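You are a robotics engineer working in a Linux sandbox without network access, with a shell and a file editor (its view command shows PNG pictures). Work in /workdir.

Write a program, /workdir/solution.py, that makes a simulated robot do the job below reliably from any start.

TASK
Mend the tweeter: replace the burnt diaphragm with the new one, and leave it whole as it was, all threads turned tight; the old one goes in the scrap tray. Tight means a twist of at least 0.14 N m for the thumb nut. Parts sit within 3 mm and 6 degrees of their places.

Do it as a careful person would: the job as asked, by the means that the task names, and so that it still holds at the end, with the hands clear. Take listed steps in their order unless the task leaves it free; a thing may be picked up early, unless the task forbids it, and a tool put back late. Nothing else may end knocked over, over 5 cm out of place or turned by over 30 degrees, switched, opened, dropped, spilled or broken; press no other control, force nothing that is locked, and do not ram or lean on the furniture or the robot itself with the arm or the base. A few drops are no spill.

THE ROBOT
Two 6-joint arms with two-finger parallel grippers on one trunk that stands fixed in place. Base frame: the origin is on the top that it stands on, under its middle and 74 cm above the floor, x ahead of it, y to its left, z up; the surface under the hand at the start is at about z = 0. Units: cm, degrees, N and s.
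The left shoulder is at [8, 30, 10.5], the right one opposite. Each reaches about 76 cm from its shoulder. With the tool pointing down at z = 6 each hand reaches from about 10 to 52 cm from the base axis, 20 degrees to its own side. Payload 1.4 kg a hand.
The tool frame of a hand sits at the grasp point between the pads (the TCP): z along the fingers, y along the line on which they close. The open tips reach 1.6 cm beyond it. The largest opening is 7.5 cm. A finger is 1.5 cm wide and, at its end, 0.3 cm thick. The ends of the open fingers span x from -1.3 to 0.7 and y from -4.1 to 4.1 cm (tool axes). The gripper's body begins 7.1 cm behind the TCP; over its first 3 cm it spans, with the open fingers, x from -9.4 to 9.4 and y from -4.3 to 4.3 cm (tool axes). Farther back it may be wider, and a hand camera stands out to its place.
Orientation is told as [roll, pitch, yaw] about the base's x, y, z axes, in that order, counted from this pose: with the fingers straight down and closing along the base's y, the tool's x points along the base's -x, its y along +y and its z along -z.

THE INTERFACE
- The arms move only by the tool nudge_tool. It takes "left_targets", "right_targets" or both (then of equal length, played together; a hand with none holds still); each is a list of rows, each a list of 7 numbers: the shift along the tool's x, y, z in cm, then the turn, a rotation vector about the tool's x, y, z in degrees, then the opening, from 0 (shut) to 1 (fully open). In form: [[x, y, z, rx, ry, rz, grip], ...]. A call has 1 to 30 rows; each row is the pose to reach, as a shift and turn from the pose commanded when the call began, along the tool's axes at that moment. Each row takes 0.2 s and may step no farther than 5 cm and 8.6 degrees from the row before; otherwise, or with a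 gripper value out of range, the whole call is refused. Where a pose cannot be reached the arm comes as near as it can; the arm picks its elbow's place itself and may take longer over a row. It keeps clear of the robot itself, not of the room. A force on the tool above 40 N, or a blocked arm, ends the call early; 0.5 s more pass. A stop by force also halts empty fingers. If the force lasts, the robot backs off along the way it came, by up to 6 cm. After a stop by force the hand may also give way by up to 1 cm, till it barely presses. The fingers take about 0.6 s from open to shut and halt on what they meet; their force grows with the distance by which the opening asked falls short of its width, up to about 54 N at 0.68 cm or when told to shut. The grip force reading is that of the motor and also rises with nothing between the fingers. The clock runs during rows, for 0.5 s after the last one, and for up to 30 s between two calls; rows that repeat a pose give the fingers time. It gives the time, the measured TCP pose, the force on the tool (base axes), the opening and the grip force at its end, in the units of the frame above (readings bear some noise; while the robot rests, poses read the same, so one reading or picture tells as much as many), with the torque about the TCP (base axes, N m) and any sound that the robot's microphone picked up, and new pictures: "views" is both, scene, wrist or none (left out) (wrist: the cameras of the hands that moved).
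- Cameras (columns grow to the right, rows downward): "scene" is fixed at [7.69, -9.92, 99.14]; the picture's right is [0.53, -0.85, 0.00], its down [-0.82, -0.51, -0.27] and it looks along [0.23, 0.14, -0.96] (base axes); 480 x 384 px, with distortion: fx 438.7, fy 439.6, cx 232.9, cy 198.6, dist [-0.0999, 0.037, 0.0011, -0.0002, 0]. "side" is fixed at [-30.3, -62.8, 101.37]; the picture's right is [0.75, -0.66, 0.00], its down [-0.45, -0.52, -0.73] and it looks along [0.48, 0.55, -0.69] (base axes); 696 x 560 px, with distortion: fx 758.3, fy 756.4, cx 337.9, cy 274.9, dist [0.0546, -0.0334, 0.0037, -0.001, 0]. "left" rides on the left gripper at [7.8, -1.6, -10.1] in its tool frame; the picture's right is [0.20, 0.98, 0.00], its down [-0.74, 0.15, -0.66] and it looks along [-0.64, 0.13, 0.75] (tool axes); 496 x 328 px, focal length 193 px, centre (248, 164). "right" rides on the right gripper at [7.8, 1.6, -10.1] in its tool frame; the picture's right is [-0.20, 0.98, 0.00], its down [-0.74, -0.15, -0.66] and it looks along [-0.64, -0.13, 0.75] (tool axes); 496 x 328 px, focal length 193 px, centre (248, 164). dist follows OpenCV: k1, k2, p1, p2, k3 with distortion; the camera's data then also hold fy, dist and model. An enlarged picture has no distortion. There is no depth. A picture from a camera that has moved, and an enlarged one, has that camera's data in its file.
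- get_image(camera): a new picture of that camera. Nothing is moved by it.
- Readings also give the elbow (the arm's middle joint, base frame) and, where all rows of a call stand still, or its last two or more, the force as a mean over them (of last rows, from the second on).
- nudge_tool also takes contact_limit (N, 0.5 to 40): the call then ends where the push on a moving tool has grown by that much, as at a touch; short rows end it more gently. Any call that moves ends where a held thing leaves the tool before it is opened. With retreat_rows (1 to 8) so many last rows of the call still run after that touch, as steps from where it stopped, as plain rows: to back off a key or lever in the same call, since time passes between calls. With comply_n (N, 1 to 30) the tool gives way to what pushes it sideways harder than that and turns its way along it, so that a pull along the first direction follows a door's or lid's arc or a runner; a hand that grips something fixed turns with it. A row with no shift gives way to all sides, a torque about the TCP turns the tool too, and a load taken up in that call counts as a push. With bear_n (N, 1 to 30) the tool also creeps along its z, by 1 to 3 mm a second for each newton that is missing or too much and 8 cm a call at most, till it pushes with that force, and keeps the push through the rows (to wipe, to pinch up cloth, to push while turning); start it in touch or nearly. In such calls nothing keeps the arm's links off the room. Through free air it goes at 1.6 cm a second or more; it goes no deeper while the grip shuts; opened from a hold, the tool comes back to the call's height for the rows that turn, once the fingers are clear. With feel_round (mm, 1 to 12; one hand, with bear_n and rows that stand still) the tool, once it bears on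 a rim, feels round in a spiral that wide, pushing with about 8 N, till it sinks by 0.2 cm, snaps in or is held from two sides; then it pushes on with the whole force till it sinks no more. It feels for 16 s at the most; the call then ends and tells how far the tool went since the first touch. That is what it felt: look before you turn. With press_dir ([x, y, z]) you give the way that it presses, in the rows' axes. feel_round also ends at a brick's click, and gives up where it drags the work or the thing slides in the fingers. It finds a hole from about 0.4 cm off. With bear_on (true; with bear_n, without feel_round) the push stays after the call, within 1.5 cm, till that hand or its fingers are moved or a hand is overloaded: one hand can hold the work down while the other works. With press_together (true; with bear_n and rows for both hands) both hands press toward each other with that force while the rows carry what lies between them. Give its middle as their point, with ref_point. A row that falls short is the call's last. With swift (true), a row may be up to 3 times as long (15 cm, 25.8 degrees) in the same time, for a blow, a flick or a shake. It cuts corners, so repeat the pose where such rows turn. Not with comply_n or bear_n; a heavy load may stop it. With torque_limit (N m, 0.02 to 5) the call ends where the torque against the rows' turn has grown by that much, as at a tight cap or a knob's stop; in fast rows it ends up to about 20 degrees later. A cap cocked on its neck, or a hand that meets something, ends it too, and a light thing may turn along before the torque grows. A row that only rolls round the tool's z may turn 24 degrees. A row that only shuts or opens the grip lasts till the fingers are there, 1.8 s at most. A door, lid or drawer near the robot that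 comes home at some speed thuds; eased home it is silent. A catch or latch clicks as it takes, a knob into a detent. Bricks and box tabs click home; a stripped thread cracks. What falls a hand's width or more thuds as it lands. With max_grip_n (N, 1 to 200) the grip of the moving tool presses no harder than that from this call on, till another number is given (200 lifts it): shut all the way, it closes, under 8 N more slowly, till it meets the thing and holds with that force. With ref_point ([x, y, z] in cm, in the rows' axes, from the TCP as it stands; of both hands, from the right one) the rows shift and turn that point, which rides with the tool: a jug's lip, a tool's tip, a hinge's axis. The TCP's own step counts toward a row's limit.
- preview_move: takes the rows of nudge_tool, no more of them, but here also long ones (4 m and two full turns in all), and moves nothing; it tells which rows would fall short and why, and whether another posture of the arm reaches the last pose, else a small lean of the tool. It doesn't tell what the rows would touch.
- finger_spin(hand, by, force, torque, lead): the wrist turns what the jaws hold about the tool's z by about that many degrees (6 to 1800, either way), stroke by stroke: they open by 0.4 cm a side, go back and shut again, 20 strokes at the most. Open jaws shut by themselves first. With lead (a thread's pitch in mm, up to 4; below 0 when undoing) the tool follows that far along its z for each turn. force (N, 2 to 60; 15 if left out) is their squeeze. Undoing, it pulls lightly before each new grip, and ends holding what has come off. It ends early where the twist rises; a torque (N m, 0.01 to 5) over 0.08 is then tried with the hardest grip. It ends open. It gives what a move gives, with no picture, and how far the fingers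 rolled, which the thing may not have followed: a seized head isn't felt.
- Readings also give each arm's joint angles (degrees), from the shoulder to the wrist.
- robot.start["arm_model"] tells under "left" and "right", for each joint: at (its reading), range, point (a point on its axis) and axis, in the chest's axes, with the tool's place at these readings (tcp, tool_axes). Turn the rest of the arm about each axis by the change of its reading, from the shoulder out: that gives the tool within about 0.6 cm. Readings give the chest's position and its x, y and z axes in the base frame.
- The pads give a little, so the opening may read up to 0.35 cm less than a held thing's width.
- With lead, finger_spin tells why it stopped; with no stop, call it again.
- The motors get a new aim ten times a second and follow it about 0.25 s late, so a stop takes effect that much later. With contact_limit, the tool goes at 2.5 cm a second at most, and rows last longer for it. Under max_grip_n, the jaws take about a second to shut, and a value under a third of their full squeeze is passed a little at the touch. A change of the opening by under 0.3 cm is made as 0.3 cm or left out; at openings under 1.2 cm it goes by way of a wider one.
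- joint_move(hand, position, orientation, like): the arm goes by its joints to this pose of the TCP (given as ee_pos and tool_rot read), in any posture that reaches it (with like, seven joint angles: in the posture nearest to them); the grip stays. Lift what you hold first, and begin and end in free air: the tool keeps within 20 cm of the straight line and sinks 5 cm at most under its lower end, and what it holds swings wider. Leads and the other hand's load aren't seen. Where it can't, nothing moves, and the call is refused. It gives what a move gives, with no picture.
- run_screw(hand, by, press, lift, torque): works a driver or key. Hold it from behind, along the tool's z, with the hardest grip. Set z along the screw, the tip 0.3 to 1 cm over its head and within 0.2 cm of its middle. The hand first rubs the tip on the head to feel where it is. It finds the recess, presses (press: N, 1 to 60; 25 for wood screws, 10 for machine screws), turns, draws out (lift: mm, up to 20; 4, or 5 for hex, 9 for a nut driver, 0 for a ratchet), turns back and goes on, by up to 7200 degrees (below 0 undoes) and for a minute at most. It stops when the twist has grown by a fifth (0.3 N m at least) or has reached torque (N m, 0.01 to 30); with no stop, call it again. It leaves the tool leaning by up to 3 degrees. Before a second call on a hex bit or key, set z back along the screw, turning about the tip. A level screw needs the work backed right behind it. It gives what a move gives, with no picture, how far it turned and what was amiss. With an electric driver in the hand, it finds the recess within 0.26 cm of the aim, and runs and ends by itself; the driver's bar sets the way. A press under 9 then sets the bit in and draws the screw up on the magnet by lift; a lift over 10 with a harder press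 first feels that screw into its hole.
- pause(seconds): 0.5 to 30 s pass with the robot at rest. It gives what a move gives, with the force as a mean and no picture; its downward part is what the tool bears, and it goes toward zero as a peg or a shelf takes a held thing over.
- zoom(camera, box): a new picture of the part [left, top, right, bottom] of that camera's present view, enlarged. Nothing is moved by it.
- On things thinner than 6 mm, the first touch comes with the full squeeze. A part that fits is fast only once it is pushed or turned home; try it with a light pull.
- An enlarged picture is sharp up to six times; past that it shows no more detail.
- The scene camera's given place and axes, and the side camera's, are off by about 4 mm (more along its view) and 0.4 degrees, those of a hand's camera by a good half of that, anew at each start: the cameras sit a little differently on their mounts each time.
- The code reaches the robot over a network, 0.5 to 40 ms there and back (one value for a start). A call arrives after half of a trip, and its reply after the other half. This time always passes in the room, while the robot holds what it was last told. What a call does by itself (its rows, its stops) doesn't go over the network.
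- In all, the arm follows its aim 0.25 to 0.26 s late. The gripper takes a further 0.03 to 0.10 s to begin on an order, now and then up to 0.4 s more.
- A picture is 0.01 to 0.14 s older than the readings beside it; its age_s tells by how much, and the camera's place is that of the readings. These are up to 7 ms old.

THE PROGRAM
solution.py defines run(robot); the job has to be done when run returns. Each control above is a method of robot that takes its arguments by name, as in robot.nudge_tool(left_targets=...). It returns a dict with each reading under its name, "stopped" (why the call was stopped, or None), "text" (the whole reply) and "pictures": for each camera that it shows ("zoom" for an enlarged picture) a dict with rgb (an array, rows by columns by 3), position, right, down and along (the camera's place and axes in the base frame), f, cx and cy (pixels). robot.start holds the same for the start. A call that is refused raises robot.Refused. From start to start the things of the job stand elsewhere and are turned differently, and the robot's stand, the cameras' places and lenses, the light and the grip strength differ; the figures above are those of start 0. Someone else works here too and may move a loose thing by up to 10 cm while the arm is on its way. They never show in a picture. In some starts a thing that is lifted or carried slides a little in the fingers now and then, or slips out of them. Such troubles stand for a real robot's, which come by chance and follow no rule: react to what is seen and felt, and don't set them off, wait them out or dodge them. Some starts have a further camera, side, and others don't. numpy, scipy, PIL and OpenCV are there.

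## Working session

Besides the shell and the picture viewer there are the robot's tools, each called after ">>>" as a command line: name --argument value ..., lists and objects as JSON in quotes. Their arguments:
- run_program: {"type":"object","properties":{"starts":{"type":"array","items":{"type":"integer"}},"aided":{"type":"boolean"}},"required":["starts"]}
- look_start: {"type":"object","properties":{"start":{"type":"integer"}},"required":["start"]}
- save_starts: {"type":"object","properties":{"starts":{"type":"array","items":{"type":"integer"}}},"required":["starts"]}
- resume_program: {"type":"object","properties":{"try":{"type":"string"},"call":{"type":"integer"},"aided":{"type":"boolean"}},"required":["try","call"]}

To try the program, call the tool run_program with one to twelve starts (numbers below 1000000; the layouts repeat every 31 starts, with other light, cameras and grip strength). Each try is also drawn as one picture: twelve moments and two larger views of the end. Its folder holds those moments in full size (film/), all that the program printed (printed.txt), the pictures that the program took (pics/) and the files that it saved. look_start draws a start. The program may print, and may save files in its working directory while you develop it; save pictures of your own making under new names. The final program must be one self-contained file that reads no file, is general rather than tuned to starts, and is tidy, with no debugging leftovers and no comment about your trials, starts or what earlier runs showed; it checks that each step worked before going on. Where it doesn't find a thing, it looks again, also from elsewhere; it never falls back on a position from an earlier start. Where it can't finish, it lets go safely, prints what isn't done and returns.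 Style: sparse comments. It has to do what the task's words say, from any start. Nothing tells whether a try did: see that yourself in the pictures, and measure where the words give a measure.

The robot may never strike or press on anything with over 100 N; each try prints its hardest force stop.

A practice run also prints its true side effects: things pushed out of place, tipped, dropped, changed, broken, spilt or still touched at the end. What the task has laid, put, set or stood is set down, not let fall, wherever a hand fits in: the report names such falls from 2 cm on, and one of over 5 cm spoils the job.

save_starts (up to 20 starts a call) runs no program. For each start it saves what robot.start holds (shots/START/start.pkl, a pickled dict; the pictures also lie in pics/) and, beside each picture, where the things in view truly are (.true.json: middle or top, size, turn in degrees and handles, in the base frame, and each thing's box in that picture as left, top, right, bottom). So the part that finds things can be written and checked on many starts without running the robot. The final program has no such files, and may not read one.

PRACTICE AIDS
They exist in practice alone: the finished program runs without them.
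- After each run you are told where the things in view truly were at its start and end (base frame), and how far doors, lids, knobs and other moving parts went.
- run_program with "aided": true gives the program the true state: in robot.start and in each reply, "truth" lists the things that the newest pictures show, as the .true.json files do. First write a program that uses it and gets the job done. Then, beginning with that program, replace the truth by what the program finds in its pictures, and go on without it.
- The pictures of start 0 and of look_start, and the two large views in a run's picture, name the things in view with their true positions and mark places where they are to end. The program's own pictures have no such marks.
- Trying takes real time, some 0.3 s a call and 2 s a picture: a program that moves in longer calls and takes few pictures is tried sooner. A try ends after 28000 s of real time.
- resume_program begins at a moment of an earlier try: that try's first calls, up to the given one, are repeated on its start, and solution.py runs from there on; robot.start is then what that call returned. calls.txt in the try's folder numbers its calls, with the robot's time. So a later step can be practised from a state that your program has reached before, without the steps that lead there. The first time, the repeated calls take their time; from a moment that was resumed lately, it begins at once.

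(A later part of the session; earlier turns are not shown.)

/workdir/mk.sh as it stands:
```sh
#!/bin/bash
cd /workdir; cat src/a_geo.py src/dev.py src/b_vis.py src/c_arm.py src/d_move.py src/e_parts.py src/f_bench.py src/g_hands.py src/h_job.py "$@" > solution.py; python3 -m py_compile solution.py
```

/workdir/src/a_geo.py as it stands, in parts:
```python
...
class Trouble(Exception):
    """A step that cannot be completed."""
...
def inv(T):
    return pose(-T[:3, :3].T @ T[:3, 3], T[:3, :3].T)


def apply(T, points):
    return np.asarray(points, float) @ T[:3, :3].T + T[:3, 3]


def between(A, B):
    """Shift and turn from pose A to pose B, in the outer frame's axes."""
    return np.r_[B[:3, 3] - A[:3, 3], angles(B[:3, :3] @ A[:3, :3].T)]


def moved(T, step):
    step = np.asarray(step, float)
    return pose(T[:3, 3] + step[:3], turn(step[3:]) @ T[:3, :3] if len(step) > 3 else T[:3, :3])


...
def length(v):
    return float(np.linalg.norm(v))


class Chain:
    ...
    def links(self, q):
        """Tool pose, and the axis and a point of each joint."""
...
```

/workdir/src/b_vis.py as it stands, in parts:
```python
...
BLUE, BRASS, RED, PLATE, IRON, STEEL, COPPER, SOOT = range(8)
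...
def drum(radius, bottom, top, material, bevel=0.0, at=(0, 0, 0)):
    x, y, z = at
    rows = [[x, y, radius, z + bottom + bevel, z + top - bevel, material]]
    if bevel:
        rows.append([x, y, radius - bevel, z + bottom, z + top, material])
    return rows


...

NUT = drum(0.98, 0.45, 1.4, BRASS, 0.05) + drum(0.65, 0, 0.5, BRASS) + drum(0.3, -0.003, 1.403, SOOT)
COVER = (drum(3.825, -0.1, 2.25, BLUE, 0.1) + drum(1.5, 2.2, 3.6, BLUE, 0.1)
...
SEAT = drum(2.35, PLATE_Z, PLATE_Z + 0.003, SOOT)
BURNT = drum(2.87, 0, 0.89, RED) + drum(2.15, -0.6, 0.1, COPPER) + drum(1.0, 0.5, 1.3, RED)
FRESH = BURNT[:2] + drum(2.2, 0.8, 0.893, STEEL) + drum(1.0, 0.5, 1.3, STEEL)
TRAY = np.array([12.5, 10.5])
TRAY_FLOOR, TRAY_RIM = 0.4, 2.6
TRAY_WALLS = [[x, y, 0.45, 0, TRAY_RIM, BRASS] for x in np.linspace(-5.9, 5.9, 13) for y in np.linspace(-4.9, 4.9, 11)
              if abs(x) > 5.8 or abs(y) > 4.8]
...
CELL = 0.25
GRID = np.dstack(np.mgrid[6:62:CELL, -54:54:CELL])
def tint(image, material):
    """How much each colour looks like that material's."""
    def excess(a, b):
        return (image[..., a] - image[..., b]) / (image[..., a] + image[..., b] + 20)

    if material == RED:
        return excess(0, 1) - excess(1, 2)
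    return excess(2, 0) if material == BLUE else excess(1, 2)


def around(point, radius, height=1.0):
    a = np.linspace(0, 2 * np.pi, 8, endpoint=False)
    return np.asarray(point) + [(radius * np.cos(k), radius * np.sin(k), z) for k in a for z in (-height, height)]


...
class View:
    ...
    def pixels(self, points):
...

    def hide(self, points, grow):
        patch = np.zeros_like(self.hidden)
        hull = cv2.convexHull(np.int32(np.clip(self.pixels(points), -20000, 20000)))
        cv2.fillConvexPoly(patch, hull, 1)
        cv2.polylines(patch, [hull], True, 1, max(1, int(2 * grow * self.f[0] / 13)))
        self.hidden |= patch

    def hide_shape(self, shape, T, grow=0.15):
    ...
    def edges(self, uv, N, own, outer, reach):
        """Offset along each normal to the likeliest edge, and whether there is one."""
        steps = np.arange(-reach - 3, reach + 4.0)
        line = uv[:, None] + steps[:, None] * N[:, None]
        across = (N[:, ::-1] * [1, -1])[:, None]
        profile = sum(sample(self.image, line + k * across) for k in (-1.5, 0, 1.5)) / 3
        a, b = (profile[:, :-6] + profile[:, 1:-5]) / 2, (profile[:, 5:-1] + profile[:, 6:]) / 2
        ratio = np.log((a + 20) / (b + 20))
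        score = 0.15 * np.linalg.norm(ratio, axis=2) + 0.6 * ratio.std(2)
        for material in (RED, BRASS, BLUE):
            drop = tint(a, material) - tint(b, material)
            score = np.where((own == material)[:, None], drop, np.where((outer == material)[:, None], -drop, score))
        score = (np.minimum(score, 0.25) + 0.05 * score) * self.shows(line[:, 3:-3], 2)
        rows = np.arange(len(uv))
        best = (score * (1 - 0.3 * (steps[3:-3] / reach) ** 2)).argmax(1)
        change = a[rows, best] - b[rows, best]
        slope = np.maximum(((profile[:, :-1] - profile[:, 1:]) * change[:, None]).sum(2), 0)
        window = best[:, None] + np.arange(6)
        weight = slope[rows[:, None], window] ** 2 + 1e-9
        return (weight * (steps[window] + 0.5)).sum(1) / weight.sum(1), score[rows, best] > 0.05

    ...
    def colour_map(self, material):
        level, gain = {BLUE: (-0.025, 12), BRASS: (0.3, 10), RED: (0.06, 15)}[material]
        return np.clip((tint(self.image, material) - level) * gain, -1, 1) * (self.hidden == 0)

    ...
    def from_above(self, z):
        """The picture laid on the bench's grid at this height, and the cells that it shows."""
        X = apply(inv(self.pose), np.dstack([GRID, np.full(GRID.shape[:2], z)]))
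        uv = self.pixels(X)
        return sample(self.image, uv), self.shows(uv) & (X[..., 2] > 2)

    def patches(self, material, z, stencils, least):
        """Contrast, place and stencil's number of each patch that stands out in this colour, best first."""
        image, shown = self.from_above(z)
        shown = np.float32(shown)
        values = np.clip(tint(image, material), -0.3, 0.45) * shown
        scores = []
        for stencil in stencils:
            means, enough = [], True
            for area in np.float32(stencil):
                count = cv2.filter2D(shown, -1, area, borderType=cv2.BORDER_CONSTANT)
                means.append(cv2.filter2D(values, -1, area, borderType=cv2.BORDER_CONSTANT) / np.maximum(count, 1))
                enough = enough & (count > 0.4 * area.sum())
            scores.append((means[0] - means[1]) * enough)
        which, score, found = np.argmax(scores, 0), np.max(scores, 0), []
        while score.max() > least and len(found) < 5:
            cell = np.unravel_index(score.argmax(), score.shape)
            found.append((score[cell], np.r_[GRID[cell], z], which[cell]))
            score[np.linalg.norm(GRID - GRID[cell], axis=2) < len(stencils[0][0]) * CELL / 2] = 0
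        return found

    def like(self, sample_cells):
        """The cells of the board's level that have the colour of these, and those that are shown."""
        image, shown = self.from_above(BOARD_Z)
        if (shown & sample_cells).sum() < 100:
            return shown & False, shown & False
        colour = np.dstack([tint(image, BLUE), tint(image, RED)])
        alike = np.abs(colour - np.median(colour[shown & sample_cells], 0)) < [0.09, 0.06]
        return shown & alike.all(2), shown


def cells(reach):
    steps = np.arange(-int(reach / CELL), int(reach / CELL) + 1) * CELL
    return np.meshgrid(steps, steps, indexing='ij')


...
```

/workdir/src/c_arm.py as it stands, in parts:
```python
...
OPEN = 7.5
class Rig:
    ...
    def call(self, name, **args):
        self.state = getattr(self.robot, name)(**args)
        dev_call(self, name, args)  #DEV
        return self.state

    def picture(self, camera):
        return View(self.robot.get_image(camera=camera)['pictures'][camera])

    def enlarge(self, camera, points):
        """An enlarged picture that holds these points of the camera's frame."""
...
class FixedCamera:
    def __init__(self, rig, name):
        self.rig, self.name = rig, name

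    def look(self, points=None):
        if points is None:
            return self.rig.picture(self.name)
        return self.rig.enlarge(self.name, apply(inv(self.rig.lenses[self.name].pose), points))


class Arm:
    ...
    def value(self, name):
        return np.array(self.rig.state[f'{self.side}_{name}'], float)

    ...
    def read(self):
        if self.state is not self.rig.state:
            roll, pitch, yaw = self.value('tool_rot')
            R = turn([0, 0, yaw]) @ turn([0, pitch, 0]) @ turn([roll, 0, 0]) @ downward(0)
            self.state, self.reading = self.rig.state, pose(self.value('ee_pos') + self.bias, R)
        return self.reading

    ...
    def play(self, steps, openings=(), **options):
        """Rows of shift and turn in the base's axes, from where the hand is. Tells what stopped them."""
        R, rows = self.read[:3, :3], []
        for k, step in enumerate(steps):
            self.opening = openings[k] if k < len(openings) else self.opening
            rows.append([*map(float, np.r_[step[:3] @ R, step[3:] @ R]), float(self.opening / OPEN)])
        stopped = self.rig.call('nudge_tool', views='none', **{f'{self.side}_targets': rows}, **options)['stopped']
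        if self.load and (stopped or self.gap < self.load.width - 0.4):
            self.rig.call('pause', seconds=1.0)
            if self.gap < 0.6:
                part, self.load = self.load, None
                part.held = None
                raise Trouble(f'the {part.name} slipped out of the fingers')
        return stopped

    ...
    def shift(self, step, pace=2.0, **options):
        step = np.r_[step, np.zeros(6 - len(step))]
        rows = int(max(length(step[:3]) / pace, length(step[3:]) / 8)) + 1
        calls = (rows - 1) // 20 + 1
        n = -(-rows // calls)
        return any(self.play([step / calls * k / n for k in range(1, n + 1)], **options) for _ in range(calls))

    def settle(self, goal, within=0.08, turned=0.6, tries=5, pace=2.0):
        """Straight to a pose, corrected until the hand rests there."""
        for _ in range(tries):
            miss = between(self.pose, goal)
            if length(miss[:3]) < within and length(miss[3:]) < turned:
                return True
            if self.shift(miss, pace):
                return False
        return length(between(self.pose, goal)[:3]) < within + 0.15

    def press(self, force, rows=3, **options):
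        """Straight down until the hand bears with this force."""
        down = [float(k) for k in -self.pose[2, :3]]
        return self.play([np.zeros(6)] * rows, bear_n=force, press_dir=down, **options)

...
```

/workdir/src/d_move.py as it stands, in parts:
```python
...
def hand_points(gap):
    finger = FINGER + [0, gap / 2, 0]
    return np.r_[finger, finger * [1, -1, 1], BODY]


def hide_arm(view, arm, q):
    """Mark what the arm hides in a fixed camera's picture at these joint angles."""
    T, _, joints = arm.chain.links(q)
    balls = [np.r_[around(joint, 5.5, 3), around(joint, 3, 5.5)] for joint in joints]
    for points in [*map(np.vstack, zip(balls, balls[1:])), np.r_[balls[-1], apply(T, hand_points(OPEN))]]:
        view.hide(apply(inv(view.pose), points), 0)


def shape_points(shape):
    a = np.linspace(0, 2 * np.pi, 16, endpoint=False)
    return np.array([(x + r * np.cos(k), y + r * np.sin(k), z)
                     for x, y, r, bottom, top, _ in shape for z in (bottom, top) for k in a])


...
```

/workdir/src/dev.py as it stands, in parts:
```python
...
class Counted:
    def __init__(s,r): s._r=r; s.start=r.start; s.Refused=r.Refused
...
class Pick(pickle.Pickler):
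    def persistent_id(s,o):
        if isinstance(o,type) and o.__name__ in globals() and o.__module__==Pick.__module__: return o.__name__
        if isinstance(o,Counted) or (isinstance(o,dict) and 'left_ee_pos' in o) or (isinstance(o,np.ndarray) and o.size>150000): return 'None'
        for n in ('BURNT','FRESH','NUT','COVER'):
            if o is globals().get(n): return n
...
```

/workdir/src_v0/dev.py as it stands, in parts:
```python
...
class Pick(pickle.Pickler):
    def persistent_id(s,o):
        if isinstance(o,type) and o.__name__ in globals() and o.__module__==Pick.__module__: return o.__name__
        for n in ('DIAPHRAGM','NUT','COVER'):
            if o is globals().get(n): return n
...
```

View /workdir/v/m.png

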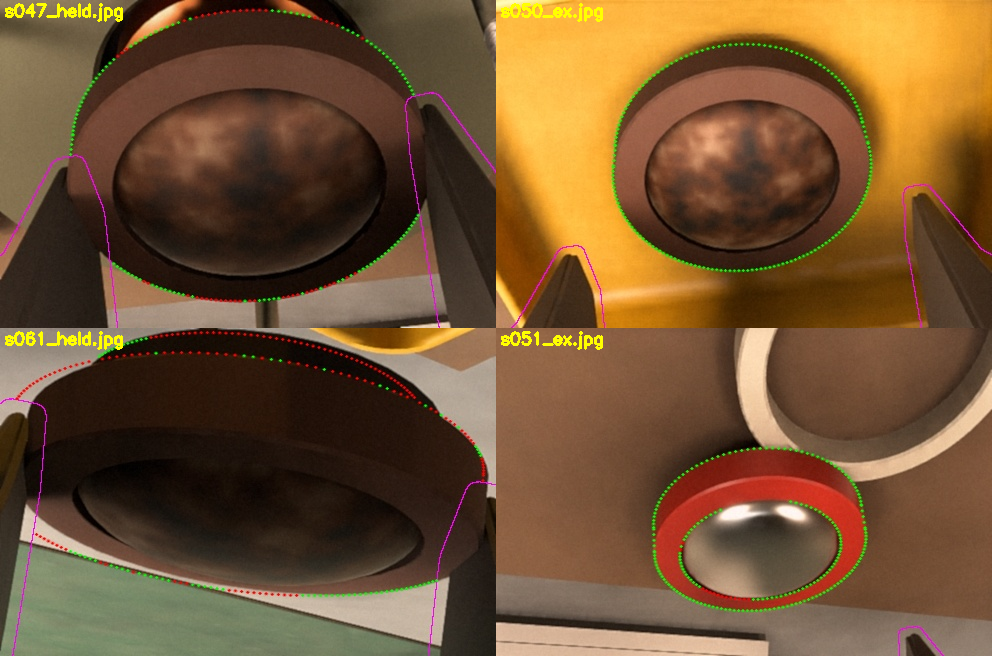

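```bash
cd /workdir && rm -rf src_v1 && cp -r src src_v1 && python3 - <<'E'
import re
def sub(fn, a, b, n=1):
    s=open(fn).read(); assert s.count(a)>=1, (fn,a[:60]); assert n==0 or s.count(a)==n,(fn,a[:60],s.count(a)); open(fn,'w').write(s.replace(a,b))
V='src/b_vis.py'
sub(V,"drum(0.3, -0.003, 1.403, SOOT)","drum(0.3, -0.0005, 1.4005, SOOT)")
sub(V,"""BURNT = drum(2.87, 0, 0.89, RED) + drum(2.15, -0.6, 0.1, COPPER) + drum(1.0, 0.5, 1.3, RED)
FRESH = BURNT[:2] + drum(2.2, 0.8, 0.893, STEEL) + drum(1.0, 0.5, 1.3, STEEL)
""","""DIAPHRAGM = drum(2.87, 0, 0.89, RED) + drum(2.27, -0.6, 0.1, COPPER) + drum(1.0, 0.5, 1.3, RED)
""")
sub(V,"""TRAY_WALLS = [[""","""TRAY_BOX = np.array([(x * TRAY[0], y * TRAY[1], z) for x in (-0.5, 0.5) for y in (-0.5, 0.5) for z in (0, TRAY_RIM)])
TRAY_WALLS = [[""")
sub(V,"""            score = np.where((own == material)[:, None], drop, np.where((outer == material)[:, None], -drop, score))
""","""            if material == RED:
                drop = np.where((own == RED)[:, None], np.maximum(drop, -0.12 * ratio.mean(2)), drop)
            score = np.where(((outer == material) & (own != SOOT))[:, None], -drop, score)
            score = np.where((own == material)[:, None], drop, score)
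""")
s=open(V).read()
i=s.index("    def patches("); j=s.index("    def like(")
s=s[:i]+'''    def patches(self, material, z, radii, least):
        """Contrast and place of each ring-shaped patch that stands out in this colour from what is around it."""
        inner, outer, around_it = radii
        image, shown = self.from_above(z)
        shown = np.float32(shown)
        values = np.clip(tint(image, material), {BLUE: -0.3, BRASS: 0.1, RED: -0.03}[material], 0.45) * shown
        steps = np.arange(-int(around_it / CELL) - 5, int(around_it / CELL) + 6) * CELL
        r = np.hypot(*np.meshgrid(steps, steps))
        means, enough = [], True
        for area in np.float32([(r >= inner) & (r <= outer), (r > around_it) & (r < around_it + 1.2)]):
            count = cv2.filter2D(shown, -1, area, borderType=cv2.BORDER_CONSTANT)
            means.append(cv2.filter2D(values, -1, area, borderType=cv2.BORDER_CONSTANT) / np.maximum(count, 1))
            enough = enough & (count > 0.4 * area.sum())
        score, found = (means[0] - means[1]) * enough, []
        while score.max() > least and len(found) < 10:
            cell = np.unravel_index(score.argmax(), score.shape)
            found.append((score[cell], np.r_[GRID[cell], z]))
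            score[np.linalg.norm(GRID - GRID[cell], axis=2) < around_it + 1.2] = 0
        return found

    def fill(self, corners, T, material):
        """The pose, moved on the bench till the box covers most of this colour; how much, and the share that has it."""
        colour, camera = self.colour_map(material), inv(self.pose)

        def inside(T):
            return colour[self.silhouette(apply(camera @ T, corners)) > self.hidden]

        for size in (2, 1, 0.5, 0.2):
            steps = size * np.array([(x, y, 0, 0, 0, yaw) for x in (0, -1, 1) for y in (0, -1, 1) for yaw in (0, -8, 8)])
            for _ in range(8):
                gains = [inside(moved(T, step)).sum() - 8 * np.count_nonzero(step) for step in steps]
                if not np.argmax(gains):
                    break
                T = moved(T, steps[np.argmax(gains)])
        whole = cv2.contourArea(cv2.convexHull(np.float32(self.pixels(apply(camera @ T, corners)))))
        return T, inside(T).sum() / whole, (inside(T) > 0).sum() / max(len(inside(T)), 0.3 * whole)

'''+s[j:]
s=s[:s.index("\n\ndef cells(")]
s=s.replace('''    def hide(self, points, grow):
        patch = np.zeros_like(self.hidden)
        hull = cv2.convexHull(np.int32(np.clip(self.pixels(points), -20000, 20000)))
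        cv2.fillConvexPoly(patch, hull, 1)
        cv2.polylines(patch, [hull], True, 1, max(1, int(2 * grow * self.f[0] / 13)))
        self.hidden |= patch
''','''    def silhouette(self, points, grow=0.0):
        patch = np.zeros_like(self.hidden)
        hull = cv2.convexHull(np.int32(np.clip(self.pixels(points), -20000, 20000)))
        cv2.fillConvexPoly(patch, hull, 1)
        return cv2.polylines(patch, [hull], True, 1, max(1, int(2 * grow * self.f[0] / 13)))

    def hide(self, points, grow):
        self.hidden |= self.silhouette(points, grow)
''')
open(V,'w').write(s)

A='src/c_arm.py'
sub(A,"""        self.state = getattr(self.robot, name)(**args)
""","""        try:
            self.state = getattr(self.robot, name)(**args)
        except self.robot.Refused as refusal:
            raise Trouble(f'a move was refused: {refusal}') from refusal
""")
sub(A,'''    def __init__(self, rig, name):
        self.rig, self.name = rig, name

    def look(self, points=None):
        if points is None:
            return self.rig.picture(self.name)
        return self.rig.enlarge(self.name, apply(inv(self.rig.lenses[self.name].pose), points))
''','''    def __init__(self, rig, name, arms):
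        self.rig, self.name, self.arms = rig, name, arms

    def look(self, points=None):
        """A picture of these points, the arms marked as hiding what lies behind them."""
        view = (self.rig.picture(self.name) if points is None
                else self.rig.enlarge(self.name, apply(inv(self.rig.lenses[self.name].pose), points)))
        for arm in self.arms:
            T, _, joints = arm.chain.links(arm.joints)
            balls = [np.r_[around(joint, 5.5, 3), around(joint, 3, 5.5)] for joint in joints]
            for a, b in zip(balls, [*balls[1:], apply(T, hand_points(OPEN))]):
                view.hide(apply(inv(view.pose), np.r_[a, b]), 0)
        return view
''')
sub(A,'''                part.held = None
                raise''','''                part.lose(self.pose @ part.held)
                raise''')
sub(A,'''            miss = between(self.pose, goal)
            if length(miss[:3]) < within and length(miss[3:]) < turned:
                return True
            if self.shift(miss, pace):
                return False
        return length(between(self.pose, goal)[:3]) < within + 0.15
''','''            miss = between(self.pose, goal)
            if length(miss[:3]) < within and length(miss[3:]) < turned:
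                return
            stopped = self.shift(miss, pace, contact_limit=18)
            left = length(between(self.pose, goal)[:3])
            pressed = length(self.value('force') - force) > 16
            if left > max(0.6 * length(miss[:3]), within if pressed else 0.45):
                if not stopped:
                    self.shift(-miss, pace)
                raise Trouble('the hand is blocked')
''')
sub(A,'''rests there."""
''','''rests there."""
        force = self.value('force')
''')
M='src/d_move.py'
s=open(M).read(); i=s.index("def hide_arm"); j=s.index("def shape_points"); open(M,'w').write(s[:i]+s[j:])
sub('src/dev.py',"('BURNT','FRESH','NUT','COVER')","('DIAPHRAGM','NUT','COVER')")
E
grep -h 'R sight' runs/018_start*/log.txt | awk '{print ($6<0.55)}' | sort | uniq -c; grep -h 'R down' runs/018_start{27,0,21}/log.txt | cut -c1-110; grep -h 'R plan\|R spot' runs/018_start{27,3}/log.txt | cut -c1-100
```

```text
    243 0
[69 120s] R down thumb nut 3 [-0.02 -0.07  0.18 -0.17  0.16  0.  ]
[117 223s] R down thumb nut 2 [ 0.03  0.    0.22 -0.04  0.08  0.04]
[164 325s] R down thumb nut 1 [-0.05 -0.11  0.06  0.02 -0.02  0.12]
[184 345s] R down back cover [-0.03  0.03  0.53  0.23 -0.25 -0.05]
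[208 374s] R down burnt diaphragm [-0.11  0.05  0.24 -0.07 -0.17  0.13]
[76 136s] R down thumb nut 2 [-0.06 -0.05 -0.05  0.03 -0.04  0.09]
[128 250s] R down thumb nut 3 [-0.12  0.07  0.01  0.14  0.31  0.05]
[186 365s] R down thumb nut 1 [-0.37 -0.02  2.05 -0.28  1.96 -0.08]
[187 368s] R down thumb nut 1 [-0.38 -0.03  2.1  -0.28  1.96 -0.07]
[188 370s] R down thumb nut 1 [-0.37 -0.05  2.1  -0.37  2.   -0.09]
[218 404s] R down back cover [ 0.53  0.16  1.22 -0.67 -1.1  -0.33]
[219 406s] R down back cover [ 0.48  0.14  0.54 -0.68 -1.1  -0.43]
[247 443s] R down burnt diaphragm [ 0.03  0.09  0.11 -0.04 -0.07 -0.01]
[110 219s] R down thumb nut 3 [-0.11  0.03  0.13 -0.19  0.17 -0.  ]
[158 322s] R down thumb nut 1 [ 0.09 -0.1  -0.07 -0.09  0.03 -0.17]
[179 343s] R down back cover [0.09 0.05 0.28 0.06 0.24 0.27]
[203 373s] R down burnt diaphragm [0.06 0.06 0.29 0.26 0.24 0.19]
[62 111s] R spot thumb nut 3 [  2.32 -11.13   1.1 ] 6.06 0
[112 215s] R spot thumb nut 2 [-8.93  6.37  1.1 ] 5.94 4
[158 315s] R spot thumb nut 1 [ 7.32 -8.63  1.1 ] 6.48 6
[168 328s] R plan back cover right 10 0.00
[179 339s] R spot back cover [-7.68 -9.88  1.1 ] 6.85 0
[191 351s] R plan burnt diaphragm right 10 -37.50
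[212 377s] R plan new diaphragm right 30 -22.50
[249 408s] R plan back cover right 10 0.00
[293 441s] R plan thumb nut 1 right 10 15.00
[370 566s] R plan thumb nut 2 right 10 0.00
[445 689s] R plan thumb nut 3 right 10 0.00
[60 107s] R spot thumb nut 2 [ 2.22 10.98  1.1 ] 6.61 3
[63 113s] R spot thumb nut 2 [9.72 9.73 1.1 ] 6.86 0
[65 115s] R spot thumb nut 2 [12.22 -0.27  1.1 ] 6.14 4
[67 117s] R spot thumb nut 2 [  4.72 -10.27   1.1 ] 5.55 10
[112 214s] R spot thumb nut 3 [-9.03 -6.52  1.1 ] 6.29 5
[114 219s] R spot thumb nut 3 [-17.78  -2.77   1.1 ] 6.86 0
[167 321s] R spot thumb nut 1 [15.97  7.23  1.1 ] 6.86 0
[185 344s] R plan back cover left 10 7.50
[196 356s] R spot back cover [-12.78   5.98   1.1 ] 6.85 0
[198 360s] R spot back cover [-20.28   4.73   1.1 ] 6.85 0
[200 361s] R spot back cover [-22.78   3.48   1.1 ] 6.85 0
[212 372s] R plan burnt diaphragm left 36 -15.00
[253 424s] R plan new diaphragm left 10 45.00
[290 452s] R plan back cover left 10 0.00
[331 484s] R plan thumb nut 1 left 10 0.00
[352 506s] R plan thumb nut 1 left 10 90.00
[433 639s] R plan thumb nut 2 left 10 75.00
```

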